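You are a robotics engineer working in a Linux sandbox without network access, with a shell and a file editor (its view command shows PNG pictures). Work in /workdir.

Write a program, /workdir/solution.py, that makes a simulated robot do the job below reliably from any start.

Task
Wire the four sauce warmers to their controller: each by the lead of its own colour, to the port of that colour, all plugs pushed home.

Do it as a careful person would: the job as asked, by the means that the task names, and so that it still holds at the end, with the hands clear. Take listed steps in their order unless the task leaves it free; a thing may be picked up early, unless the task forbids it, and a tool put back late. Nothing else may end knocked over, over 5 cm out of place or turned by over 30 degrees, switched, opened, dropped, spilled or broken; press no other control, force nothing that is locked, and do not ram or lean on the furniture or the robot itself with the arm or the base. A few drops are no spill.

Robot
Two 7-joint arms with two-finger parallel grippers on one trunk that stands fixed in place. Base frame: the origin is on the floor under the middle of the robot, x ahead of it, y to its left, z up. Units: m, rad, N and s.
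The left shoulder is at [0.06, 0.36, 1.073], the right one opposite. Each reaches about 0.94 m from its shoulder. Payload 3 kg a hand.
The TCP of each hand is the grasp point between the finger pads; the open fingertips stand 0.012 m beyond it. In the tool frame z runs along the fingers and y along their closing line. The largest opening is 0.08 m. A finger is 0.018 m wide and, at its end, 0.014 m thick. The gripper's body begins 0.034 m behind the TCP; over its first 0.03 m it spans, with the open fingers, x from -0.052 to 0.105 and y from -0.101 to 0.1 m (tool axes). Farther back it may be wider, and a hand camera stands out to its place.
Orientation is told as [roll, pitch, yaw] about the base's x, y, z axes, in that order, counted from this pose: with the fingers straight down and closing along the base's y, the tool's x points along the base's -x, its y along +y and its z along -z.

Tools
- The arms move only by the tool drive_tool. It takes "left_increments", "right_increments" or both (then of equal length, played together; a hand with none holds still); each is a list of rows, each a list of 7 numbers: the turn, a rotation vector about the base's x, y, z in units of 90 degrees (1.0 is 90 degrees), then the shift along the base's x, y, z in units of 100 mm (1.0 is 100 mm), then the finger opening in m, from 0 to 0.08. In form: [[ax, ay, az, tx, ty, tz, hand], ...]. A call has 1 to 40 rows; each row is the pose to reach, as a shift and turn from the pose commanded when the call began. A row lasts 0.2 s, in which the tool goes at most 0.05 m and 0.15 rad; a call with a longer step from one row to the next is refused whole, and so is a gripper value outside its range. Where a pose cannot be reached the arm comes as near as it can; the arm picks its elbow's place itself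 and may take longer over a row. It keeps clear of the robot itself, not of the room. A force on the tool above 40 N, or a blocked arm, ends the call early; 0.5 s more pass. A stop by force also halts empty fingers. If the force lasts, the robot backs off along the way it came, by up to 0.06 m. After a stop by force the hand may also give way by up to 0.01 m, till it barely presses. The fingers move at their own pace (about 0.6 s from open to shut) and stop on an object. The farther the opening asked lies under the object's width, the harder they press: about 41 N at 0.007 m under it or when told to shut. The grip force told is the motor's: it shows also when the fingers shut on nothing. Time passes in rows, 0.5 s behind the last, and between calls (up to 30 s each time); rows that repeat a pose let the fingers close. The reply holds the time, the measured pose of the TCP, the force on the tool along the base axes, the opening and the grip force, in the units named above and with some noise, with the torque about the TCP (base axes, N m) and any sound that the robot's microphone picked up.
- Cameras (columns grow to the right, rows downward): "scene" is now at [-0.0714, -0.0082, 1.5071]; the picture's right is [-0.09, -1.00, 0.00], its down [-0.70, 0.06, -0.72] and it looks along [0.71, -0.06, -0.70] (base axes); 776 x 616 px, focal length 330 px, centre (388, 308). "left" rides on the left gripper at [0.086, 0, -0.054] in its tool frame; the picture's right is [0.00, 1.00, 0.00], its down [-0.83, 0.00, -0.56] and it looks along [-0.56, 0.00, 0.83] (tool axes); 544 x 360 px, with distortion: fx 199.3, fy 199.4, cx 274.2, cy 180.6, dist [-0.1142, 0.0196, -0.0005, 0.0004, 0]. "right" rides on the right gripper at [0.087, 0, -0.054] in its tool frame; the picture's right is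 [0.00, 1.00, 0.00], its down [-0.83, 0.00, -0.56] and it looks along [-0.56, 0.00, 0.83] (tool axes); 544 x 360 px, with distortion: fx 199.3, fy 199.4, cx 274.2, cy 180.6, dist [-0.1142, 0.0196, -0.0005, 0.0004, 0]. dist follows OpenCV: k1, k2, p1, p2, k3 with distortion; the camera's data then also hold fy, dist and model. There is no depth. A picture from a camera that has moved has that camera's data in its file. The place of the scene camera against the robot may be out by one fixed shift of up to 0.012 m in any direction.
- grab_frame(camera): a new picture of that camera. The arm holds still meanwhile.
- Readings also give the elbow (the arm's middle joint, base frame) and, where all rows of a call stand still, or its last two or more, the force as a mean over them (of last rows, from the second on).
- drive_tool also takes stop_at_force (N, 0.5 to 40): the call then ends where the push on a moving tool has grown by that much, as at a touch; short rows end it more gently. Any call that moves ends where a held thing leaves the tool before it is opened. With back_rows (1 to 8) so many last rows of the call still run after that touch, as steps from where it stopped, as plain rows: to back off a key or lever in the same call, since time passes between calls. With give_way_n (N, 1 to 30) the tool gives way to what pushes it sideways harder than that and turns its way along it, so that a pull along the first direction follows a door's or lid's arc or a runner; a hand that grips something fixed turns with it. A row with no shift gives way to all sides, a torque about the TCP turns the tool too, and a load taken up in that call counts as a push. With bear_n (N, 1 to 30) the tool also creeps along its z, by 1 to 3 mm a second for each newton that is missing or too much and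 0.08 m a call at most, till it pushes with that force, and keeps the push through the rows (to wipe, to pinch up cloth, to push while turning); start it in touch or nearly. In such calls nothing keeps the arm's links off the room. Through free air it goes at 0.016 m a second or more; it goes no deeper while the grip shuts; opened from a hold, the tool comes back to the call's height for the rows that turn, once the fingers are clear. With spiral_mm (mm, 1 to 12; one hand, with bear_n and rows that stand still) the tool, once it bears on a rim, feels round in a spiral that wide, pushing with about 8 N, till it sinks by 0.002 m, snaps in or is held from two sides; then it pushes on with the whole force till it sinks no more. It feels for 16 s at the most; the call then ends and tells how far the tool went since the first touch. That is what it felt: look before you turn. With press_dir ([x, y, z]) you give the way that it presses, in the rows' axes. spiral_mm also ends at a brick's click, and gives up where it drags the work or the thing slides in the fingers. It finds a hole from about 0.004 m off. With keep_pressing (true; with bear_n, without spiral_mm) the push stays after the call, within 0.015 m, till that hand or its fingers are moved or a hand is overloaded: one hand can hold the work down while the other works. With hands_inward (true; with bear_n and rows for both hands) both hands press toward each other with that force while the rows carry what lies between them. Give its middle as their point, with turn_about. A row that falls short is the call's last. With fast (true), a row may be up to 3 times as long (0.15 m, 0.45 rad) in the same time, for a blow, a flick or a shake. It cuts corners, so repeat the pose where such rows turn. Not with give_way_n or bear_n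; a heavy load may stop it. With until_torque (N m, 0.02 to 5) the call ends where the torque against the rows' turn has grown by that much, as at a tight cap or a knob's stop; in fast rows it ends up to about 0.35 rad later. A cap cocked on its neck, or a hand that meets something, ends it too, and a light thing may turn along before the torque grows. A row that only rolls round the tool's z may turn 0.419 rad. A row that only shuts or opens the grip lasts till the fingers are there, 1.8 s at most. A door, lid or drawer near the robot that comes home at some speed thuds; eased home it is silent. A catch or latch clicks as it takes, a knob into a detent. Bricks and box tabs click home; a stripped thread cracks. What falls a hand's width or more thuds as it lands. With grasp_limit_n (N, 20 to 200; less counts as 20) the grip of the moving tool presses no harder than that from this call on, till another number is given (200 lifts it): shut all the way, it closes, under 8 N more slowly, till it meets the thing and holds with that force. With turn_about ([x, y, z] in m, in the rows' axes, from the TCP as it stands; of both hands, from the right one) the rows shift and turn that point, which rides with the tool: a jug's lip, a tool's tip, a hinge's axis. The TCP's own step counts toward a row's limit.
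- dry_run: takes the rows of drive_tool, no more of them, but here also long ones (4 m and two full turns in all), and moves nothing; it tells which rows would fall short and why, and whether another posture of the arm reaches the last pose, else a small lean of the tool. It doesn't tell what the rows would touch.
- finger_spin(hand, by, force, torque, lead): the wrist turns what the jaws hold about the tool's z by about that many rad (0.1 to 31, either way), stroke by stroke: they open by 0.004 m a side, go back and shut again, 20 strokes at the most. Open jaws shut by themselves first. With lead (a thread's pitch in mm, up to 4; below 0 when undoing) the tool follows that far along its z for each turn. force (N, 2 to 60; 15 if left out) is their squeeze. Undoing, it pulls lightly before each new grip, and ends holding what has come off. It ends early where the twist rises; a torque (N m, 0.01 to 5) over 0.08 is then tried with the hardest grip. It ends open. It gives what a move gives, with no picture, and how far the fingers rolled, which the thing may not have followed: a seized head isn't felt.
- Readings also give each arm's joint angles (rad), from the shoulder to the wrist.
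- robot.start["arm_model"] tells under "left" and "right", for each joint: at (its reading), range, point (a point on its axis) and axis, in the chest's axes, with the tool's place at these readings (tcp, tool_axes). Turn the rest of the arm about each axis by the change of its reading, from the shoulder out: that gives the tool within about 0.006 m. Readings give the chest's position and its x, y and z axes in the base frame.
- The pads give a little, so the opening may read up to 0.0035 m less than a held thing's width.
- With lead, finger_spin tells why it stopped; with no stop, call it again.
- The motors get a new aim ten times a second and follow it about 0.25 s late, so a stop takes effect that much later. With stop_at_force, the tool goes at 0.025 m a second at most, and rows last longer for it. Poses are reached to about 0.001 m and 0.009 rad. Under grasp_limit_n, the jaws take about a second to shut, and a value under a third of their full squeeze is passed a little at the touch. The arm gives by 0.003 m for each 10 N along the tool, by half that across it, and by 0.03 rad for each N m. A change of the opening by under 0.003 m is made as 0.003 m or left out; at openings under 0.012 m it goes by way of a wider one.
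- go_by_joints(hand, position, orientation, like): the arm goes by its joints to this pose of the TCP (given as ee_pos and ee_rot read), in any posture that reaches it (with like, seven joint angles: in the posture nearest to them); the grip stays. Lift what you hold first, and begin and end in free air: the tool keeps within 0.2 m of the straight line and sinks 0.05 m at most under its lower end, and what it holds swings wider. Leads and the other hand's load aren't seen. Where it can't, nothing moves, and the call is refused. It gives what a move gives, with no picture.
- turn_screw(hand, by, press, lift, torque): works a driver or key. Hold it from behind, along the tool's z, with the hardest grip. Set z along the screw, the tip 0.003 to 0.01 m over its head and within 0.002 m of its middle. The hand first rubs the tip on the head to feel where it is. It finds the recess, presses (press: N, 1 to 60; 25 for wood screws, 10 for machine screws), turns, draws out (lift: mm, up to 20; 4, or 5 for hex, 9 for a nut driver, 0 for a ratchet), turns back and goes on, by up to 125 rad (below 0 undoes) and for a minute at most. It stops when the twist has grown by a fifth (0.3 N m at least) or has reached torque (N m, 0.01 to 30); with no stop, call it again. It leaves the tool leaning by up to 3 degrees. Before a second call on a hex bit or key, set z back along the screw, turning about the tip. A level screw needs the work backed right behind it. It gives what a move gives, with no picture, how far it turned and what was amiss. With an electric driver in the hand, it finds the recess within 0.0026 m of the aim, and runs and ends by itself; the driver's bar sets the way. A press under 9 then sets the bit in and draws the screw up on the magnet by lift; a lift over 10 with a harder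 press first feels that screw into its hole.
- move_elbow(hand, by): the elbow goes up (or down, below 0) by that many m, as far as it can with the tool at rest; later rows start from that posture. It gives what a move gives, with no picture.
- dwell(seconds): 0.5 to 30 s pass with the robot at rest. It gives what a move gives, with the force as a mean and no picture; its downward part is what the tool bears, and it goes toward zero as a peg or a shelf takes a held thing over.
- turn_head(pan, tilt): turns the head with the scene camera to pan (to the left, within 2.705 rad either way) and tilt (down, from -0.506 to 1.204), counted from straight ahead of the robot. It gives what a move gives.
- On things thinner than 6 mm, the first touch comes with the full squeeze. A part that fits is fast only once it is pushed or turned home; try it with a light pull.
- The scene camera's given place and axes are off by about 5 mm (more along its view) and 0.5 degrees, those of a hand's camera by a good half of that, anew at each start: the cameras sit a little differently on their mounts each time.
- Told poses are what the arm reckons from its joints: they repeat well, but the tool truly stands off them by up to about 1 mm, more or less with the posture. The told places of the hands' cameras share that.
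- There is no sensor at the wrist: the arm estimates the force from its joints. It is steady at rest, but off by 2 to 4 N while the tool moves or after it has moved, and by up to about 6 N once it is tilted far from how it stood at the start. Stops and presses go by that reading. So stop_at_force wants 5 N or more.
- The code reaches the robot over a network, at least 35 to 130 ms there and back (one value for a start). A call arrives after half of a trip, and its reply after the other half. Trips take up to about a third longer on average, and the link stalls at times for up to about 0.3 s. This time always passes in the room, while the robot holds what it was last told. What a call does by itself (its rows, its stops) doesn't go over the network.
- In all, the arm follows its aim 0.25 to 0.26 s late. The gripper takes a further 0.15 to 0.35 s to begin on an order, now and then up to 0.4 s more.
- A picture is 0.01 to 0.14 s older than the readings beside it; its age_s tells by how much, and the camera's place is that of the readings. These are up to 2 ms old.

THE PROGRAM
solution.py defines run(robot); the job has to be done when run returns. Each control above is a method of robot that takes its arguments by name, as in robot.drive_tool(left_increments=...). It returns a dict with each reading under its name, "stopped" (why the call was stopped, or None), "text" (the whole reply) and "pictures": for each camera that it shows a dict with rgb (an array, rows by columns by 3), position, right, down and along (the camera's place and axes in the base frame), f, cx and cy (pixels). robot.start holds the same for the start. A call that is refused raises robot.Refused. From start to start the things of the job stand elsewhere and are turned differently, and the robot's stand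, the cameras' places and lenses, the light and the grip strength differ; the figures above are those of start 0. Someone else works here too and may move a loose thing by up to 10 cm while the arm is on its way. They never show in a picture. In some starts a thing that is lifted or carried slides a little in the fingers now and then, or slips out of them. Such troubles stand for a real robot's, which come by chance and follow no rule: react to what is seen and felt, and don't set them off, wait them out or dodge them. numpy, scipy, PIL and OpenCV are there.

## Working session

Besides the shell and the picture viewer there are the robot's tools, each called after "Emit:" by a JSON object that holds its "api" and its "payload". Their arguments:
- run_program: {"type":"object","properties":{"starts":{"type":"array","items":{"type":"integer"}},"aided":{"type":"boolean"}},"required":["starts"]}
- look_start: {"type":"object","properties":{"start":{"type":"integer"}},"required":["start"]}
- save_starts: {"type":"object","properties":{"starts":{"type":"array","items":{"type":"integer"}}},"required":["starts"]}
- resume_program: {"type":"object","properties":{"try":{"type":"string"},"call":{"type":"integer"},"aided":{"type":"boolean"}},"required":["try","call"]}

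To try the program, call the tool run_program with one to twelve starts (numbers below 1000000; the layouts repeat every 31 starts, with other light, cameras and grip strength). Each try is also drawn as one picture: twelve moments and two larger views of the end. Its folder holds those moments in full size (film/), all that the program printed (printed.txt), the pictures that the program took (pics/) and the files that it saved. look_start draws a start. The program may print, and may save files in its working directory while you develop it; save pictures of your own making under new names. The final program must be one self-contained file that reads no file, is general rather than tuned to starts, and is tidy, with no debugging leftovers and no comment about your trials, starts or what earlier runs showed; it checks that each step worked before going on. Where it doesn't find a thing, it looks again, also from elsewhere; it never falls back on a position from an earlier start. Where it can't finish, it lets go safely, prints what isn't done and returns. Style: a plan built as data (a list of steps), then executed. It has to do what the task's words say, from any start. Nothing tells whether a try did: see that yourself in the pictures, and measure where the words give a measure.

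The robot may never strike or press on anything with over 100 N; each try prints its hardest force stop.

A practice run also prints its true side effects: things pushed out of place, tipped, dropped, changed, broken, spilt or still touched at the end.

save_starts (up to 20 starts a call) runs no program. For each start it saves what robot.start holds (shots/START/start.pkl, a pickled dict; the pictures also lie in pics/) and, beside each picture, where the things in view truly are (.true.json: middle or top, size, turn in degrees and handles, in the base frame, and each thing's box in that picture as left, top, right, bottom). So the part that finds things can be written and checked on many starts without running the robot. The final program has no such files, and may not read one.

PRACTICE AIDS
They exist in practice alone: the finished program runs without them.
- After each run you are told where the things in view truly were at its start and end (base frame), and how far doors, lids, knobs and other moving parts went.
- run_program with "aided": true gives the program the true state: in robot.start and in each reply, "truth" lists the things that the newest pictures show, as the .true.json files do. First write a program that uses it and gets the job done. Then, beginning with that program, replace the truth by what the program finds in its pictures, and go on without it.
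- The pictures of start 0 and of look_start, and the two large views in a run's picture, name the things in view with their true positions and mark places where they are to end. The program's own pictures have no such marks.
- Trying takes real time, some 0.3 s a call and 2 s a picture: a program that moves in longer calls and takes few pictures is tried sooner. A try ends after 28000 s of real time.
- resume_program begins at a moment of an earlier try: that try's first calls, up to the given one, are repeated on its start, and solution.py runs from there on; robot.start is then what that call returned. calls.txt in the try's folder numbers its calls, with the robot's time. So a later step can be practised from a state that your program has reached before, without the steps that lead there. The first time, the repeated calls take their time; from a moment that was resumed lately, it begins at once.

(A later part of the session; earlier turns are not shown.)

View /workdir/dev/a.png

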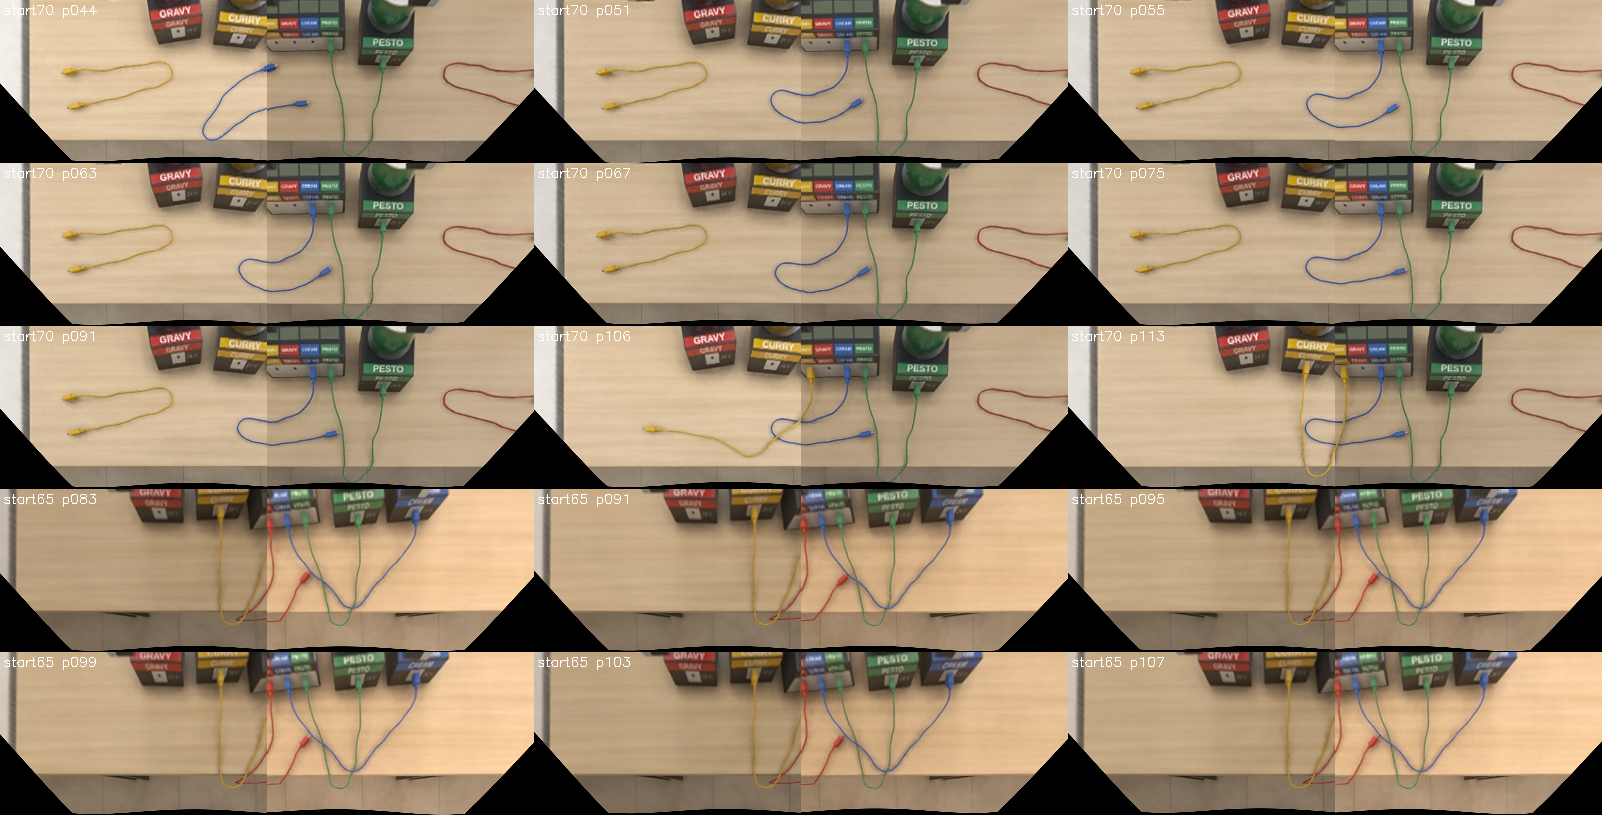

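```bash
cd /workdir/dev; ls; wc -l p*.py; cat p0_head.py
```

```text
a.png
b.png
base.py
build.sh
e1.py
e2.py
e3.py
e4.py
e5.py
e6.py
e_aside.py
e_conn.py
e_free.py
e_over.py
e_push.py
e_res.py
e_ring.py
e_tmp.py
ed.py
geo.py
held.pkl
held3.pkl
held_new.pkl
layouts.pkl
ls_truth.py
m0.png
m1.png
m2.png
m3.png
mk.sh
mont.py
mounts.pkl
notes.sh
p0_head.py
p1_vision.py
p2_plugs.py
p3_space.py
p4_arm.py
p5_bench.py
p6_job.py
seq.py
sum.sh
t1.py
t2.py
t3.py
t4.py
t5.py
t6.py
t7.py
t8.py
t_aside.py
t_bench.py
t_cal.py
t_cal2.py
t_cal3.py
t_common.py
t_cross.py
t_end.py
t_hang.py
t_held2.py
t_held3.py
t_held4.py
t_held_data.py
t_held_show.py
t_hold.py
t_layouts.py
t_moves.py
t_pics.py
t_push.py
t_replay.py
t_runs.py
t_seat.py
t_slip.py
t_stat.py
t_tags.py
t_tmp.py
t_top.py
t_trace.py
top.py
v1
v2
v3
v3t
v4
v5
v6
x_log.py
x_tail.py
   140 p0_head.py
   428 p1_vision.py
   187 p2_plugs.py
   193 p3_space.py
   164 p4_arm.py
   350 p5_bench.py
   743 p6_job.py
  2205 total
"""Wire four sauce warmers to their controller, each by the lead of its own colour.

The hand cameras are first calibrated on the robot's own fingertips. The boxes and
plugs are then found by fitting their shapes to the pictures. The plan is a list of
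steps, one for each socket: fetch a plug of its colour, push it home, check the seat.
"""
import collections
import contextlib
import copy
import functools
import itertools
import math
from dataclasses import dataclass, field, replace

import cv2
import numpy as np
from scipy.optimize import least_squares
from scipy.spatial.transform import Rotation

HANDS = ("left", "right")
SIDE = {"left": 1, "right": -1}
UP = np.array([0.0, 0.0, 1.0])
CONTROLLER = "controller"      # the warmers go by their colours

# Sizes of the things, in metres.
BENCH_HEIGHT = 0.74            # first guess for the search; then measured by touch
TOP_THICKNESS = 0.04           # of the table
SOCKET_HEIGHT = 0.0342         # over the table
BASE_HEIGHT = 0.062            # of the controller, and of a warmer without its pot
WARMER_SIZE = 0.13, 0.115      # depth and width
CONTROLLER_SIZE = 0.12, 0.2
POT_SETBACK = 0.077            # of the pot's axis behind the warmer's front
POT = (0.043, 0.12), (0.012, 0.137)   # radius and top of the pot and of its knob
KNOB_WIDTH = 0.02
REAR_FEET = 0.118              # behind the warmer's front
PORT_PITCH = 0.0444
PLUG_HALF_WIDTH = 0.0065
PLUG_HALF_LENGTH = 0.0135      # of the square body
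PLUG_TIP = 0.0235              # from the middle of the body
PLUG_TAIL = 0.0245
PLUG_ROUNDING = 0.002
PIN_LENGTH = PLUG_TIP - PLUG_HALF_LENGTH
LEAD_LENGTH = 0.51
LEAD_RADIUS = 0.002
FINE_STEP = 0.00025            # between the points at which a held plug is measured
TRACE_STEP = 0.004             # between the spots at which a lead is traced
EDGE_MARGIN = 0.03             # a plug nearer to the table's edge isn't safe from falling
TABLE_END = 0.68               # how far to either side of the controller the table is used
ASIDE = 0.36                   # a plug farther out than this is clear of the leads being wired
APRON = 0.085                  # how far behind a plugged-in plug its lead comes down to the table

# The hand.
FINGERTIP = 0.012              # beyond the TCP
FINGER_GAP = 0.022             # opening that goes round a plug
KNOB_GAP = 0.035               # and round a pot's knob
SHOULDER = np.array([0.06, 0.36, 1.073])
TILT = 0.3                     # at work; keeps the gripper's body back from the pots
REACHING_TILT = 1.2            # for a plug that hangs in front of the table
REACHING_TURNS = 0.9, 1.1, 0.6, 0.3, 0.0   # of the hand toward the robot's middle, for the same
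TWIST = 0.28                   # from one end of a stroke to the other, in working a plug in
STIFFNESS = 3500.0             # of the arm, in newtons a metre
TRAVEL_HEIGHT = 0.17           # of the TCP over the table; clears the pots
HOIST_HEIGHT = 0.7             # a lead held by one plug hangs clear of the table
TIPPING = 0.15                 # lean of a warmer that lets a lead out from under its front feet
TOW_HEIGHT = 0.015             # by which a pinched lead is lifted
CARRY_HEIGHTS = 0.098, 0.115, 0.135, TRAVEL_HEIGHT   # the lower, the less the rest of the lead stirs

# The way of the hand in laying a lead aside: in from the edge, out from the middle, height, yaw.
WAITING_COURSE = ((0.08, 0.57, 0.55, -1.57), (0.08, 0.46, 0.44, -1.57), (0.11, 0.42, 0.38, -0.52),
                  (0.15, 0.42, 0.33, 0.52), (0.18, 0.46, 0.27, 1.57), (0.18, 0.62, 0.12, 1.57))

# Turns of the hand against a plug, and its leans as (tilt, roll), that a grasp may have.
GRASP_TURNS = [spin + turn for spin in (0.0, math.pi) for turn in (0.0, 0.22, -0.22, 0.45, -0.45)]
GRASP_LEANS = [(tilt, roll) for tilt in (TILT, 0.15, 0.0) for roll in (0.0, 0.12, -0.12, 0.23, -0.23, 0.33, -0.33)]

# Turns of the hand toward the robot's middle, and its tilts, with which it may take a warmer's knob.
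KNOB_GRIPS = (0.0, 0.2), (0.6, 0.3), (1.2, 0.3), (0.0, 0.4), (0.0, 0.6)

# Where along a covered plug the open fingers may come down, to slide up to its body from there.
GRASP_ENTRIES = -0.024, -0.034, -0.046, 0.036, 0.048

# Shifts of the places from which the hands look over the table: ahead, outward, up.
VANTAGE_SHIFTS = (0.0, 0.0, 0.0), (0.02, 0.2, 0.0), (-0.05, 0.09, -0.04), (0.04, -0.07, -0.05)

# Colours as (log red/green, log green/blue).
WOOD = np.array([0.18, 0.27])
COLOURS = {
    "green": np.array([-0.50, 0.42]),
    "blue": np.array([-0.37, -0.50]),
    "yellow": np.array([0.32, 1.15]),
    "red": np.array([1.00, 0.20]),
}


# ---------------------------------------------------------------- geometry

def heading(yaw):
    return np.array([math.cos(yaw), math.sin(yaw), 0.0])


def leftward(yaw):
    return heading(yaw + math.pi / 2)


def wrap(angle):
    return (angle + math.pi) % (2 * math.pi) - math.pi


def turned(order, angles):
    return Rotation.from_euler(order, angles).as_matrix()


def frame(axes, origin):
    matrix = np.eye(4)
    matrix[:3, :3], matrix[:3, 3] = axes, origin
    return matrix


def carry(matrix, points):
    """Points given in a frame, as seen from outside it."""
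    return np.asarray(points) @ matrix[:3, :3].T + matrix[:3, 3]


def grid(*axes):
    return np.array(list(itertools.product(*axes)), float)


def ramp(values, low, high):
    return np.clip((values - low) / (high - low), 0.0, 1.0)


FINGERS_DOWN = np.diag([-1.0, 1.0, -1.0])


def told_tool(readings, hand):
    """The tool's frame from a set of readings."""
    axes = turned("xyz", readings[hand + "_ee_rot"]) @ FINGERS_DOWN
    return frame(axes, readings[hand + "_ee_pos"])
```

```bash
cd /workdir/dev; mkdir -p v7 && cp p*.py v7/; cat p6_job.py
```

```text
# ---------------------------------------------------------------- the job

class Job:
    """The robot's skills. Each checks what it did and raises Trouble if it went wrong."""

    def __init__(self, robot):
        self.arms = [Arm(robot, hand) for hand in HANDS]
        self.bench = Bench()
        self.tries = collections.Counter()      # of each means, since a plug was last picked up
        self.cleared = collections.Counter()    # tries at moving plugs out of the way of each socket
        self.relaid = collections.Counter()     # times that each socket's plug was laid down for a better hold
        self.pressed = collections.Counter()    # tries at pressing each socket's plug home
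        self.watched = None                     # the point last looked at closely
        self.surveyed = False                   # nothing was touched since the last survey

    # -------- getting about

    def overhead(self, pose):
        return pose.at_height(max(pose.position[2], self.bench.table_z + TRAVEL_HEIGHT))

    def rise(self, arm):
        """Go straight up, clear of the boxes."""
        top = self.overhead(arm.pose)
        if top.position[2] > arm.pose.position[2] + 0.01:
            arm.haul(top) if arm.hold else arm.go(top, 0.025)

    def cross(self, arm, goal, opening=None):
        """Go with an empty hand to over a pose, above the boxes' heads."""
        self.rise(arm)
        if opening is not None:
            arm.asked_opening = opening
        arm.go(self.overhead(goal))

    def travel(self, arm, goal, opening=None):
        """The same, with the other arm out of the way."""
        self.stand_clear(arm)
        self.cross(arm, goal, opening)

    def carry_to(self, arm, goal):
        """Bring the held plug over a pose, low down and round the fronts of the boxes."""
        bench, goal = self.bench, arm.unwound(goal)
        for back in np.arange(0.0, 0.2, 0.02):
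            track = np.linspace(arm.pose.position, goal.shifted(-back).position, 20)[3:-2]
            track[:, 2] = bench.table_z
            if bench.from_boxes(track).min() > 0.015:
                break
        for corner in [goal.shifted(-back), goal] if back else [goal]:
            for height in CARRY_HEIGHTS:
                first, last = (pose.at_height(bench.table_z + height) for pose in (arm.pose, corner))
                if bench.room(first.steps_to(last, 0.015), 2 * PLUG_HALF_WIDTH) > 0.009:
                    break
            note('carry', height, back)
            arm.haul(first)
            arm.haul(last)

    def descend(self, arm, goal):
        if np.linalg.norm(goal.position - arm.pose.position) > 0.003 and arm.feel(goal) > 0.004:
            raise Trouble(f"the {arm.hand} hand met something on its way down")

    def park(self, arm):
        rest = Pose(self.bench.at_height((0.47, 0.42 * arm.side), 0.27), 0.0, 0.0)
        if np.linalg.norm(arm.pose.position - rest.position) > 0.02:
            self.cross(arm, rest)
            arm.straighten()

    def stand_clear(self, working=None):
        for arm in self.arms:
            if arm is not working:
                self.park(arm)

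    # -------- looking

    def overlook(self, arm, shift=(0.0, 0.0, 0.0)):
        """Bring a hand high over its half of the table."""
        place = self.bench.at_height((0.6, 0.2), 0.24) + shift
        self.cross(arm, Pose(place * [1, arm.side, 1], 0.0, 0.0), 0.08)

    def calibrate(self):
        """Learn each hand camera's colour cast, and its true place on the tool from two fits that agree.

        The fingertips have to show against the bare table, not against the dark boxes.
        """
        for arm in self.arms:
            aims = []
            for shift in VANTAGE_SHIFTS:
                self.overlook(arm, np.add(shift, (-0.11, 0.0, 0.0)))
                arm.go(replace(arm.pose, tilt=-0.3))
                views = [arm.look()]
                arm.grip(0.035)
                mount = calibrate_mount([*views, arm.look()])
                if mount is not None:
                    arm.eye.mount = mount
                    aims.append(carry(mount, 0.15 * UP))
                    if any(np.linalg.norm(aim - aims[-1]) < 0.0005 for aim in aims[:-1]):
                        break
            self.overlook(arm)
            arm.eye.cast = measure_cast(arm.look(), self.bench.table_z)

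    def survey(self, colour=None):
        """Find the boxes and the loose plugs; looks from elsewhere while a box or a plug of the colour is missing."""
        bench, views = self.bench, []

        def complete():
            return colour is None or len(bench.plugs_of(colour)) == bench.loose_count(colour)

        if self.surveyed and colour and complete():
            return
        self.watched = None
        for round_, shift in enumerate(VANTAGE_SHIFTS):
            for arm in sorted(self.arms, key=lambda arm: abs(arm.pose.position[1])):
                self.overlook(arm, shift)
                views.append(arm.look())
            for name in (CONTROLLER, *COLOURS):
                bench.update_box(name, views[-2:], (0.6, 1.05, -0.65, 0.65), 0.005)
            if len(bench.boxes) > len(COLOURS):
                bench.edge = bench.edge or find_table_edge(views, bench.table_z)
                bench.update_plugs(views)
                self.surveyed = True
                if round_ > 0 or complete():
                    return
        raise Trouble("not all the boxes were found")

    def feel_table(self):
        """Measure the table's height with a light touch on a bare spot."""
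        bench = self.bench
        middle = Plug(None, bench.boxes[CONTROLLER].origin - [0.12, 0, 0], 0.0)
        for place in bench.free_places(middle, lambda place: place.yaw == 0):
            pose = Pose(bench.at_height(place.origin, 0.0), 0.0)
            if bench.room([pose.shifted(up=0.014)], 0.0) > 0.015:
                arm = max(self.arms, key=lambda arm: arm.spare_reach(pose))
                self.travel(arm, pose, 0.0)
                arm.touch(pose, 0.025)
                bench.table_z = np.clip(carry(arm.pose.place, finger_points(0.0))[:, 2].min(),
                                        BENCH_HEIGHT - 0.012, BENCH_HEIGHT + 0.012)
                self.surveyed = False
                return

    def look_closely(self, point):
        """Look straight down on the things round a point, unless that was just done."""
        if self.watched is None or np.linalg.norm(point - self.watched) > 0.06:
            pose = self.overhead(Pose(point, 0.0, 0.0).shifted(0.03))
            arm = max(self.arms, key=lambda arm: arm.spare_reach(pose))
            self.travel(arm, arm.within_reach(pose), 0.08)
            self.bench.update_near(arm.look(), point)
            self.watched = point

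    def look_under_edge(self, colour):
        """Where a plug of this colour hangs in front of the table; None if none does."""
        bench, views = self.bench, []
        for arm in self.arms:
            poses = [Pose(bench.at_edge(y * arm.side), 0.0, 0.0).shifted(-0.17, up=0.03) for y in (0.1, 0.3)]
            self.travel(arm, poses[0], 0.08)
            for pose in poses:
                arm.go(pose)
                views.append(arm.look())
            arm.go(poses[0])
        rough = find_hanging(views, colour, bench.at_edge(0.0) - [0.01, 0.0, 0.2], [0.06, 0.65, 0.2], 0.005)
        return None if rough is None else find_hanging(views, colour, rough, [0.01] * 3, 0.001)

    def inspect(self, socket):
        """Look at a socket from near by and note whether its plug is home."""
        bench = self.bench
        for _ in range(3):
            plug = bench.plug_at(socket)
            pose = Pose(bench.at_height(plug.origin, 0.125), plug.yaw, 0.1).shifted(-0.03)
            if bench.room([pose], 0.08) < 0.02:
                pose = self.overhead(pose)
            arm = min(self.serving(socket), key=lambda arm: np.linalg.norm(arm.pose.position - pose.position))
            self.travel(arm, pose, 0.08)
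            self.descend(arm, pose)
            view = arm.look()
            if bench.update_box(socket.box, [view], around(plug.origin, 0.13)):
                gap = measure_seat([view], bench.boxes[socket.box], socket.colour)
                note('seat', socket, gap, socket in bench.felt_home)
                allowed = 0.0055 if socket in bench.felt_home else 0.0025
                (bench.filled.discard if gap is None else bench.filled.add)(socket)
                (bench.home.add if gap is not None and gap < allowed else bench.home.discard)(socket)
                return
            self.survey()
        raise Trouble(f"{socket} isn't in sight")

    # -------- taking hold

    def cheapest(self, options, preferred=(), bias=1.0):
        """Of (cost, pose, detail) options the best that an arm can reach, as (cost, arm, pose, detail)."""
        ranked = [(cost + bias * (arm not in preferred) + 10 * max(0.0, 0.03 - arm.spare_reach(pose)), arm, pose, detail)
                  for (cost, pose, detail), arm in itertools.product(options, self.arms)
                  if min(arm.spare_reach(pose), arm.spare_reach(self.overhead(pose))) > 0.003]
        out_of_reach = set()
        for option in sorted(ranked, key=lambda option: option[0]):
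            _, arm, pose, _ = option
            posture = arm, round(wrap(pose.yaw) / 0.5), pose.tilt
            if posture not in out_of_reach:
                self.stand_clear(arm)
                if arm.can_follow([self.overhead(pose), pose]):
                    return option
                out_of_reach.add(posture)
        return None

    def take(self, plug, takers, bias=1.0):
        """Pick up a plug and return the arm. One that can't be had yet is worked into the open instead."""
        bench, tries = self.bench, self.tries
        self.look_closely(plug.origin)
        near = [other for other in bench.loose
                if other.colour == plug.colour and np.linalg.norm(other.origin - plug.origin) < 0.025]
        if not near:
            raise Trouble(f"the {plug.colour} plug isn't where it seemed to be")
        plug = near[0]
        penalties = {kind: 2.0 * tries[kind] for kind in ("direct", "sliding")}
        options = [(cost, grasp.pose(plug), grasp) for cost, grasp in bench.grasps_for(plug, penalties)]
        choice = self.cheapest(options, takers, bias)
        note('take', plug, *((choice[0], choice[1].hand, choice[3]) if choice else ()))
        if choice and choice[0] < 3.8 + 2 * tries["towing"] + 2 * tries["raking"]:
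            _, arm, _, grasp = choice
            tries[grasp.kind] += 1
            self.pick_up(arm, plug, grasp)
            tries.clear()
            return arm
        tries["direct"] = tries["sliding"] = 0
        if bench.from_boxes(plug.origin) < 0.07 and tries["raking"] <= tries["towing"]:
            tries["raking"] += 1
            self.rake(plug)
        else:
            tries["towing"] += 1
            self.draw_out(bench.trace(plug), plug.origin, PLUG_TAIL)
        return None

    def pick_up(self, arm, plug, grasp):
        """Take a plug by the sides of its body."""
        bench = self.bench
        hover = grasp.pose(plug).shifted(up=0.04)
        self.travel(arm, hover, grasp.opening)
        self.descend(arm, hover)
        seen, agreeing = fit_plug([bench.views[-1], arm.look()], plug, [0.003, 0.003, 0.002, 0.15, 0.08])
        note('hover', seen, agreeing)
        if agreeing < 0.4 or np.linalg.norm((seen.origin - plug.origin)[:2]) > 0.006:
            raise Trouble(f"the {plug.colour} plug isn't where it was")
        raised = max(0.0, seen.origin[2] - bench.table_z - PLUG_HALF_WIDTH - 0.0015)
        plug = replace(seen, origin=bench.at_height(seen.origin, PLUG_HALF_WIDTH + raised))
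        entry = grasp.entry_pose(plug)
        arm.haul(entry.shifted(up=0.04)) if grasp.entry else arm.go(entry.shifted(up=0.025), 0.01)
        if arm.feel(entry, enough=0.006) > 0.006:
            raise Trouble(f"the fingers met something beside the {plug.colour} plug")
        if grasp.entry:
            arm.feel(grasp.pose(plug).at_height(arm.pose.position[2] + 0.0005))
        self.shut_on(arm, plug, grasp)
        offset = turned("ZX", [arm.pose.yaw, arm.pose.roll]).T @ (plug.origin - arm.pose.position)
        arm.hold = Hold(plug.colour, offset * [1, 0, 1], grasp.tilt, grasp.backward, sure=not grasp.entry)
        note('hold', arm.hold.offset * 1000, arm.opening)
        bench.loose = bench.others(plug)
        bench.views = [view.without([plug_corners(plug)]) for view in bench.views]
        if grasp.entry:
            arm.haul(entry.at_height(arm.pose.position[2] + 0.003))

    def shut_on(self, arm, plug, grasp):
        """Shut the fingers on a plug. If it stands on an edge, they lean over to get at its sides."""
        arm.grip(0.0)
        for roll in (0.35, -0.35):
            leaning = replace(grasp, roll=roll).pose(plug)
            if (0.0135 < arm.opening < 0.018 and abs(roll - grasp.roll) > 0.2
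                    and self.bench.room([leaning], grasp.opening) > 0.001):
                note('on edge', arm.opening, roll)
                arm.grip(grasp.opening)
                arm.feel(leaning)
                arm.grip(0.0)
        if not 0.0105 < arm.opening < 0.0135:
            note('opening', arm.opening)
            arm.grip(grasp.opening)
            raise Trouble(f"the fingers didn't shut on the {plug.colour} plug")

    def put_down(self, arm, takers, course=(), margin=0.03, suits=lambda place: True):
        """Lay the held plug on a free place off a lead's course, a margin within the reach of a taker."""
        bench, hold = self.bench, arm.hold

        def in_reach(place):
            return (suits(place) and arm.spare_reach(hold.pose(place)) > 0.01
                    and max(taker.spare_reach(Grasp().pose(place)) for taker in takers) > margin)

        for place in bench.free_places(hold.plug(arm.pose), in_reach, course):
            pose = hold.pose(place)
            if (bench.room([pose, Grasp().pose(place)], FINGER_GAP) > 0.008
                    and bench.room_from_loose([pose, Grasp().pose(place)], FINGER_GAP, place) > 0.005):
                note('put', place, bench.exposure(place, course), bench.clutter(place))
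                self.carry_to(arm, pose)
                if arm.feel(pose, 6.0, 0.006) > 0.015:
                    raise Trouble(f"the {hold.colour} plug didn't get down to the table")
                return self.let_go(arm)
        raise Trouble(f"there is no free place for the {hold.colour} plug")

    def let_go(self, arm):
        arm.grip(FINGER_GAP)
        arm.hold = None
        arm.go(arm.pose.shifted(up=0.03), 0.01)

    def draw_out(self, spots, end, beyond):
        """Pinch a lead at one of its spots and tow it just over the table, so that its plug comes into the open.

        The spots lead back to the end, where the plug lies or the lead gets out of sight;
        beyond is the length of lead from the first spot on.
        """
        bench = self.bench
< truncated lines 304-441 >
...Returns the roll."""
        bench = self.bench
        for _ in range(4):
            room, roll, gap = bench.approach_for(socket, arm.hold)
            if room < -0.004:
                raise Trouble(f"there is no room for the hand at {socket}")
            aim = bench.plug_at(socket, gap)
            pose = arm.hold.pose(aim, roll).shifted(up=0.055)
            self.carry_to(arm, pose)
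            self.descend(arm, pose)
            view = arm.look().without([plug_corners(arm.hold.plug(arm.pose))])
            if not bench.update_box(socket.box, [view]):
                note('box not seen from 55')
                self.rise(arm)
                bench.update_box(socket.box, [arm.look()], around(bench.boxes[socket.box].origin, 0.13))
            elif np.linalg.norm(bench.plug_at(socket, gap).origin - aim.origin) < 0.008:
                bench.update_boxes_near(view, aim.origin)
                self.descend(arm, arm.hold.pose(bench.plug_at(socket, gap), roll))
                self.check_hold(arm, socket, roll)
                return roll
        raise Trouble(f"{socket} isn't in sight")

    def check_hold(self, arm, socket, roll):
        """See how the plug sits in the fingers now, and level it as far as there is room."""
        bench, hold, view = self.bench, arm.hold, arm.look()
        rear, front = measure_rear(view, hold), measure_front(view, hold)
        note('slip', rear, front, arm.opening)
        if rear is None or max(abs(rear), abs(front)) > 0.007 or arm.opening < 0.009:
            raise Trouble(f"the {hold.colour} plug isn't properly in the fingers")
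        pitch = (front - rear) / (2 * PLUG_HALF_LENGTH)
        pitch -= np.clip(pitch / 2, -0.03, 0.03)

        def room(hold):
            pose = hold.pose(bench.plug_at(socket), roll)
            return min(bench.room([pose], 2 * PLUG_HALF_WIDTH, socket), arm.spare_reach(pose), 0.003)

        arm.hold = max((hold.corrected(front, pitch, share) for share in (1.0, 0.5, 0.0)), key=room)
        note('level', pitch, hold.tilt, arm.hold.tilt)

    def twists(self, arm, hold, socket):
        """How far the hand has room to roll about the plug in a socket, one way and the other."""
        def has_room(angle):
            pose = hold.pose(self.bench.plug_at(socket), arm.pose.roll + angle)
            return self.bench.room([pose], 2 * PLUG_HALF_WIDTH, socket) > 0.0 and arm.spare_reach(pose) > 0.0

        low, high = (max([angles[0], *itertools.takewhile(has_room, angles)], key=abs)
                     for angles in np.outer([-TWIST, TWIST], np.arange(1, 9) / 8))
        low = max(low, min(-TWIST / 2, high - TWIST))
        return low, min(high, low + TWIST)

    def push(self, arm, hold, socket, depth, firmly):
        """Work a plug into a socket from a depth, giving way sideways. Tells whether the pin went in.

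        Twisted to and fro, the pin slides in under less force than would shift the box.
        """
        axes = turned("z", self.bench.plug_at(socket).yaw)
        start, idle = arm.pose.position - depth * axes[:, 0], arm.force
        twists = self.twists(arm, hold, socket)
        note('   twists', np.array(twists) * 100)
        force, stalls, since_snap = np.zeros(3), 0, 0
        self.bench.felt_home.discard(socket)
        for _ in range(24):
            at_rim = depth < 0.002
            wanted = 8.0 if at_rim and not firmly else 11.0 + 2 * stalls
            shift = axes @ [np.clip((wanted + force[0]) / STIFFNESS, 0.0, 0.002),
                            *(force[1:] - np.clip(force[1:], -2.5, 2.5)) / (2 * STIFFNESS)]
            pressing = force[0] < -4 or not at_rim
            reply = arm.twist(hold, shift, twists) if pressing else arm.nudge(shift)
            progress = (arm.pose.position - start) @ axes[:, 0] - depth
            depth, force = depth + progress, (arm.force - idle) @ axes
            stalls = stalls + 1 if pressing and progress < 0.0004 else 0
            since_snap += "snap" in reply["text"] or since_snap > 0
            note('   push %.1f' % (depth * 1000), force, 'snap' if 'snap' in reply["text"] else '', '%.1f' % (1000 * (arm.pose.position - start)[2]))
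            if reply["stopped"] or since_snap > 2 or stalls > (1 if at_rim else 3) or depth > PIN_LENGTH + 0.007:
                break
        if since_snap:
            self.bench.felt_home.add(socket)
        if not reply["stopped"]:
            arm.nudge(axes[:, 0] * min(force[0], 0.0) / STIFFNESS)
        return depth > 0.002 or since_snap > 0

    def plug_in(self, arm, socket):
        """Push the held plug home, trying a little higher and lower if it meets the rim."""
        bench = self.bench
        roll = self.line_up(arm, socket)
        aim = bench.plug_at(socket, PIN_LENGTH + 0.003)
        for up, firmly in ((0.0, False), (-0.003, False), (0.003, False), (0.0, True), (-0.006, False), (0.006, False)):
            pose = arm.hold.pose(aim, roll).shifted(up=up)
            arm.go(pose.shifted(-0.002).at_height(arm.pose.position[2]), 0.004)
            arm.go(pose, 0.003)
            depth = (arm.pose.position - pose.position) @ heading(aim.yaw) - 0.003
            note('probe', up, turned('z', -aim.yaw) @ (arm.pose.position - pose.position) * 1000)
            if self.push(arm, arm.hold, socket, depth, firmly):
                self.let_go(arm)
                bench.filled.add(socket)
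                return self.inspect(socket)
        arm.go(arm.pose.shifted(-0.008), 0.004)
        raise Trouble(f"the plug doesn't go into {socket}")

    def press_home(self, socket):
        """Take hold of a plug that stands out of its socket, and push it in."""
        bench, arm, hold = self.bench, self.serving(socket)[0], plain_hold(socket.colour)
        self.pressed[socket] += 1
        _, roll, _ = bench.approach_for(socket, hold)
        pose = hold.pose(bench.plug_at(socket, 0.005), roll)
        self.travel(arm, pose, FINGER_GAP)
        self.descend(arm, pose)
        arm.grip(0.0)
        if arm.opening > 0.009:
            self.push(arm, hold, socket, PIN_LENGTH - 0.005, True)
        self.let_go(arm)
        self.inspect(socket)

    # -------- deciding what to do next

    def fetch(self, socket):
        """Do one thing that brings a plug of its colour nearer to a socket."""
        bench = self.bench
        self.survey(socket.colour)
        for rough in bench.plugs_for(socket):
            self.look_closely(rough.origin)
            if bench.plugs_for(socket):
                break
        else:
            return self.retrieve(socket)
        plug, *others = bench.plugs_for(socket)
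        if self.tries["towing"] % 3 == 2:       # this plug is hard to get at
            self.tries["towing"] += 1
            if not others:
                return self.uncover(socket)
            plug = others[0]
        blockers = [other for other in bench.others(plug)
                    if bench.from_edge(other.origin) > -0.005 and bench.in_the_way(socket, plug, other)]
        note('fetch', socket, plug, *others, '| way', *blockers)
        if blockers and self.cleared[socket] < 4 and not self.tries["towing"]:
            self.cleared[socket] += 1
            takers = self.serving(socket.partner) if blockers[0].colour == socket.colour else self.arms
            if arm := self.take(blockers[0], self.arms):
                self.put_down(arm, takers, bench.course(socket, plug),
                              suits=lambda place: not bench.in_the_way(socket, plug, place))
            return
        arm = self.take(plug, self.serving(socket))
        if arm and self.fits(arm, socket):
            self.plug_in(arm, socket)
        elif arm:
            self.relaid[socket] += 1
            self.put_down(arm, self.serving(socket), margin=0.03 * min(self.relaid[socket], 3))

    def retrieve(self, socket):
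        """Get a plug back that is out of sight: it may hang over the table's edge."""
        bench = self.bench
        point = self.look_under_edge(socket.colour)
        note('hanging', Plug(socket.colour, point, 0) if point is not None else None)
        arm = None if point is None else self.take_hanging(socket.colour, point)
        if arm is None:
            return self.uncover(socket)
        anchor = bench.plug_at(socket.partner).origin
        self.put_down(arm, self.serving(socket), suits=lambda place: (
            socket.partner not in bench.filled or 0.18 < np.linalg.norm(place.origin - anchor) < 0.4))

    def uncover(self, socket):
        """Follow a lead from its seated plug, and draw the other one out by it."""
        bench = self.bench

        def trace():
            spots = bench.trace(bench.plug_at(socket.partner), LEAD_LENGTH - 0.03)
            spots = itertools.takewhile(lambda spot: bench.from_edge(spot.origin) > 0, spots)
            return [replace(spot, yaw=wrap(spot.yaw + math.pi)) for spot in spots][::-1]

        if socket.partner in bench.filled and len(trace()) > 10:
            self.look_closely(trace()[10].origin)
            if (spots := trace()) and (self.tries["towing"] or not bench.plugs_for(socket)):
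                return self.draw_out(spots, spots[0].origin, LEAD_LENGTH + PLUG_TAIL - TRACE_STEP * len(spots))
        if not bench.plugs_for(socket):
            raise Trouble(f"found no loose {socket.colour} plug")

    def recover(self):
        """Free the hands after trouble."""
        for arm in self.arms:
            if arm.hold and arm.opening > 0.009:
                with contextlib.suppress(Trouble):
                    self.put_down(arm, self.arms)
            if arm.hold and arm.opening > 0.009:
                with contextlib.suppress(Trouble):
                    arm.feel(arm.pose.at_height(self.bench.table_z + 0.016), 6.0)
            if arm.hold:
                self.let_go(arm)

    @contextlib.contextmanager
    def attempt(self):
        """One try at something; after trouble the hands are freed for the next."""
        try:
            yield
        except Trouble as trouble:
            note('TROUBLE', trouble)
            self.recover()
        finally:
            self.surveyed = False

    # -------- the steps of the plan

    def set_aside(self, colour):
        """Get a lead out to the nearer end of the table, so that the others aren't laid over it."""
        bench = self.bench
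        self.survey(colour)
        arm = max(self.arms, key=lambda arm: arm.side * bench.lead_middle(colour))
        for _ in range(5):
            self.survey(colour)
            inner = [plug for plug in bench.plugs_of(colour) if arm.side * bench.from_middle(plug.origin) < ASIDE]
            note('set aside', arm.hand, *bench.plugs_of(colour))
            if not inner:
                return
            with self.attempt():
                plug = min(inner, key=lambda plug: bench.from_edge(plug.origin))
                taker = self.take(plug, [arm])
                if taker is arm:
                    self.hoist(arm, bench.at_place(0.11, bench.from_middle(plug.origin) + 0.2 * arm.side))
                    self.lay_aside(arm)
                elif taker:
                    self.put_down(taker, [arm])

    def free_lead(self, colour):
        """If a lead runs under a warmer, draw it out with one hand while the other tips the warmer back."""
        bench, draws = self.bench, 0
        for _ in range(5):
            self.survey(colour)
            warmer, hidden = bench.standing_on(colour)
            note('pinned', warmer, hidden)
            if warmer is None or draws == 2:
                return
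            pusher, puller = sorted(self.arms, key=lambda arm: -arm.side * bench.from_middle(warmer.origin))
            with self.attempt():
                plug = min(bench.plugs_of(colour), key=lambda plug: bench.from_edge(plug.origin))
                taker = self.take(plug, [puller], 2.5)
                if taker is puller:
                    draws += 1
                    way = puller.side * np.clip(hidden + 0.06, 0.12, 0.36)
                    goal = bench.at_place(0.12, bench.from_middle(plug.origin) + way, TRAVEL_HEIGHT)
                    try:
                        with self.tipping(pusher, warmer):
                            puller.haul(puller.pose.shifted(up=0.04))
                            puller.haul(replace(puller.pose, position=goal))
                    finally:
                        if puller.pose.position[2] < bench.table_z + 0.03:
                            self.let_go(puller)
                    self.put_down(puller, self.arms, suits=lambda place: pusher.side * bench.from_middle(place.origin) > 0.03)
                elif taker:
                    self.put_down(taker, [puller])

    def wire(self, colour):
        self.survey(colour)
        for socket in self.bench.sockets_for(colour):
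            self.connect(socket)

    def connect(self, socket):
        """Get a plug of its colour home in a socket."""
        bench = self.bench
        self.tries.clear()
        for _ in range(12):
            if socket in bench.home or socket in bench.filled and self.pressed[socket] >= 3:
                break
            with self.attempt():
                self.press_home(socket) if socket in bench.filled else self.fetch(socket)
        if socket not in bench.home:
            raise Trouble(f"no plug is home in {socket}")


def wiring_plan(job):
    """The steps of the job.

    The leads of the warmers on the left wait at the table's ends while the others are wired; on each side
    the inner warmer comes first. At last each socket is checked once more, and put right if need be.
    """
    bench = job.bench
    place = {colour: bench.from_middle(bench.boxes[colour].origin) for colour in COLOURS}
    colours = sorted(COLOURS, key=lambda colour: (place[colour] > 0, abs(place[colour])))
    sockets = [Socket(box, colour) for colour in colours for box in (CONTROLLER, colour)]
    return ([(job.feel_table,)]
            + [(job.set_aside, colour) for colour in colours if place[colour] > 0]
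            + [(job.free_lead, colour) for colour in colours if place[colour] <= 0]
            + [(job.wire, colour) for colour in colours]
            + [(action, socket) for socket in sockets for action in (job.inspect, job.connect)])


def execute(plan):
    for action, *arguments in plan:
        try:
            note('STEP', action.__name__, *arguments)
            action(*arguments)
        except Trouble as trouble:
            note('STEP TROUBLE', trouble)
            print(f"Trouble in the step {action.__name__}: {trouble}.")


def run(robot):
    job = Job(robot)
    execute([(job.calibrate,), (job.survey,)])
    if job.bench.edge:
        execute(wiring_plan(job))
    execute([(job.recover,), *((job.park, arm) for arm in job.arms)])
    undone = [str(Socket(box, colour)) for colour in COLOURS for box in (CONTROLLER, colour)
              if Socket(box, colour) not in job.bench.home]
    print(f"Not done: no plug is home in {', '.join(undone)}." if undone else "All eight plugs are home.")
```

```bash
cd /workdir/dev; sed -n 296,446p p6_job.py
```

```text
    def draw_out(self, spots, end, beyond):
        """Pinch a lead at one of its spots and tow it just over the table, so that its plug comes into the open.

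        The spots lead back to the end, where the plug lies or the lead gets out of sight;
        beyond is the length of lead from the first spot on.
        """
        bench = self.bench
        choice = self.cheapest(bench.pinches_for(spots))
        if choice is None:
            raise Trouble("there is no room to pinch the lead")
        _, arm, pinch, index = choice
        lifted = pinch.shifted(up=TOW_HEIGHT)
        goals = bench.tow_goals(lifted, end, beyond + TRACE_STEP * index, spots[0].colour)
        goal = next((goal for goal in goals if arm.spare_reach(goal) > 0.01), None)
        note('tow', choice[0], arm.hand, pinch, index, goal)
        if goal is None:
            raise Trouble(f"there is no room to draw the {spots[0].colour} lead out")
        self.travel(arm, pinch, FINGER_GAP)
        if not arm.touch(pinch, 0.005):
            raise Trouble("the fingers met something beside the lead")
        arm.nudge(0.0007 * UP)
        arm.grip(0.0)
        note('pinched', arm.opening, arm.pose.position * 1000)
        try:
            if not 0.001 < arm.opening < 0.0045:
                raise Trouble("the fingers didn't shut on the lead")
            arm.haul(lifted)
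            arm.haul(goal)
            arm.feel(goal.at_height(pinch.position[2] + 0.004))
        finally:
            self.let_go(arm)

    def take_hanging(self, colour, point):
        """Reach for a plug that hangs in front of the table, and bring it up. Returns the arm, if one gets there."""
        arms = sorted(self.arms, key=lambda arm: -arm.side * point[1])
        for arm, turn in itertools.product(arms, REACHING_TURNS):
            way = self.bench.way_under_edge(Pose(point, -turn * arm.side, REACHING_TILT))
            self.stand_clear()
            if way and arm.can_follow([self.overhead(way[0]), *way]):
                break
        else:
            return None
        note('reach', arm.hand, *way)
        self.travel(arm, way[0], 0.06)
        try:
            for pose in way:
                arm.go(pose, 0.02)
            arm.grip(0.0)
            note('caught', arm.opening)
            if arm.opening < 0.009:
                arm.grip(0.06)
                raise Trouble(f"the fingers missed the hanging {colour} plug")
            arm.hold = Hold(colour, -FINGERTIP * UP, 0.0, backward=True, sure=False)
        finally:
            for pose in [*way[-3::-1], replace(way[0], tilt=0.0)]:
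                arm.go(pose, 0.02)
        return arm

    def hoist(self, arm, point):
        """Peel the held lead off the table and lift it over a point till it hangs free of the others."""
        top = arm.within_reach(replace(arm.pose, position=self.bench.at_height(point, HOIST_HEIGHT), roll=0.0))
        for pose in (self.overhead(arm.pose), top.at_height(self.bench.table_z + 0.6 * LEAD_LENGTH), top):
            arm.haul(pose)
        arm.shake()
        note('hoisted', arm.pose, arm.force)

    def lay_aside(self, arm):
        """Lower a hanging lead onto the arm's end of the table, in a bend with both plugs outward."""
        bench, side = self.bench, arm.side
        first, *others = [Pose(bench.at_place(inward, side * outward, height), side * yaw)
                          for inward, outward, height, yaw in WAITING_COURSE]
        arm.haul(arm.within_reach(first.at_height(arm.pose.position[2])))
        for pose in [first, *others]:
            arm.go(arm.within_reach(pose), 0.015)
        self.put_down(arm, [arm], suits=lambda place: side * place.yaw > 1.2)

    def knob_way(self, arm, warmer):
        """Poses that lead a hand to a warmer's knob from its own side, clear of the other arm, and on to tip it."""
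        front = Pose(self.bench.at_height(warmer.origin, 0.0), warmer.yaw)
        knob = front.shifted(POT_SETBACK, up=POT[-1][1])
        for turn, tilt in KNOB_GRIPS:
            grip = replace(knob, yaw=knob.yaw - turn * arm.side, tilt=tilt)
            above = self.overhead(grip)
            way = [arm.within_reach(replace(above, position=above.position + [-0.02, 0.1 * arm.side, 0.0])), above,
                   grip, grip.swung(front.shifted(REAR_FEET).position, TIPPING * leftward(warmer.yaw))]
            if arm.spare_reach(way[-1]) > 0.005 and arm.can_follow(way, 0.05):
                return way
        raise Trouble("the warmer's knob can't be reached")

    @contextlib.contextmanager
    def tipping(self, arm, warmer):
        """Take a warmer by its knob and lean it back on its rear feet; afterwards let it down again."""
        beside, above, grip, leaning = self.knob_way(arm, warmer)
        with contextlib.ExitStack() as undo:
            undo.callback(self.park, arm)
            self.cross(arm, beside, KNOB_GAP)
            undo.callback(arm.go, beside)
            arm.go(above)
            undo.callback(arm.go, above, 0.01)
            self.descend(arm, grip)
            undo.callback(arm.grip, KNOB_GAP)
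            arm.grip(0.0)
            note('knob', arm.pose, arm.opening)
            if abs(arm.opening - KNOB_WIDTH) > 0.003:
                raise Trouble("the fingers didn't shut on the warmer's knob")
            undo.callback(arm.follow, grip, 0.003)
            arm.go(leaning, 0.003)
            note('tipped', arm.pose, arm.force, arm.opening)
            if abs(arm.opening - KNOB_WIDTH) > 0.003:
                raise Trouble("the warmer's knob slipped out of the fingers")
            yield

    def rake(self, plug):
        """Draw a plug a little toward the robot with shut fingers."""
        pose = self.bench.rake_for(plug)
        arm = max(self.arms, key=lambda arm: arm.spare_reach(pose))
        note('rake', pose, self.bench.room([pose], 0.0))
        if self.bench.room([pose], 0.0) < 0:
            raise Trouble(f"there is no room behind the {plug.colour} plug")
        self.travel(arm, pose, 0.0)
        if arm.feel(pose, enough=0.006) > 0.006:
            raise Trouble(f"the fingers didn't get behind the {plug.colour} plug")
        arm.feel(arm.pose.shifted(-0.035), 10.0)
        arm.go(arm.pose.shifted(0.004), 0.01)

    # -------- plugging in

    def serving(self, socket):
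        """The arms that reach a socket."""
        pose = plain_hold(socket.colour).pose(self.bench.plug_at(socket))
        arms = sorted(self.arms, key=lambda arm: -arm.spare_reach(pose))
        return arms[:1] + [arm for arm in arms[1:] if arm.spare_reach(pose) > 0.015]

    def fits(self, arm, socket):
        """Whether the arm can plug in as it holds the plug now."""
        hold = arm.hold
        if hold.backward or not hold.sure or arm not in self.serving(socket):
            return False
        room, roll, _ = self.bench.approach_for(socket, hold)
        best_room, best_roll, _ = self.bench.approach_for(socket, plain_hold(hold.colour))
        return (room > min(0.002, best_room - 0.002) and abs(roll) < abs(best_roll) + 0.25
                and arm.spare_reach(hold.pose(self.bench.plug_at(socket), roll)) > 0.005)

    def line_up(self, arm, socket):
        """Bring the held plug in front of a socket, measuring both on the way. Returns the roll."""
        bench = self.bench
        for _ in range(4):
            room, roll, gap = bench.approach_for(socket, arm.hold)
            if room < -0.004:
                raise Trouble(f"there is no room for the hand at {socket}")
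```

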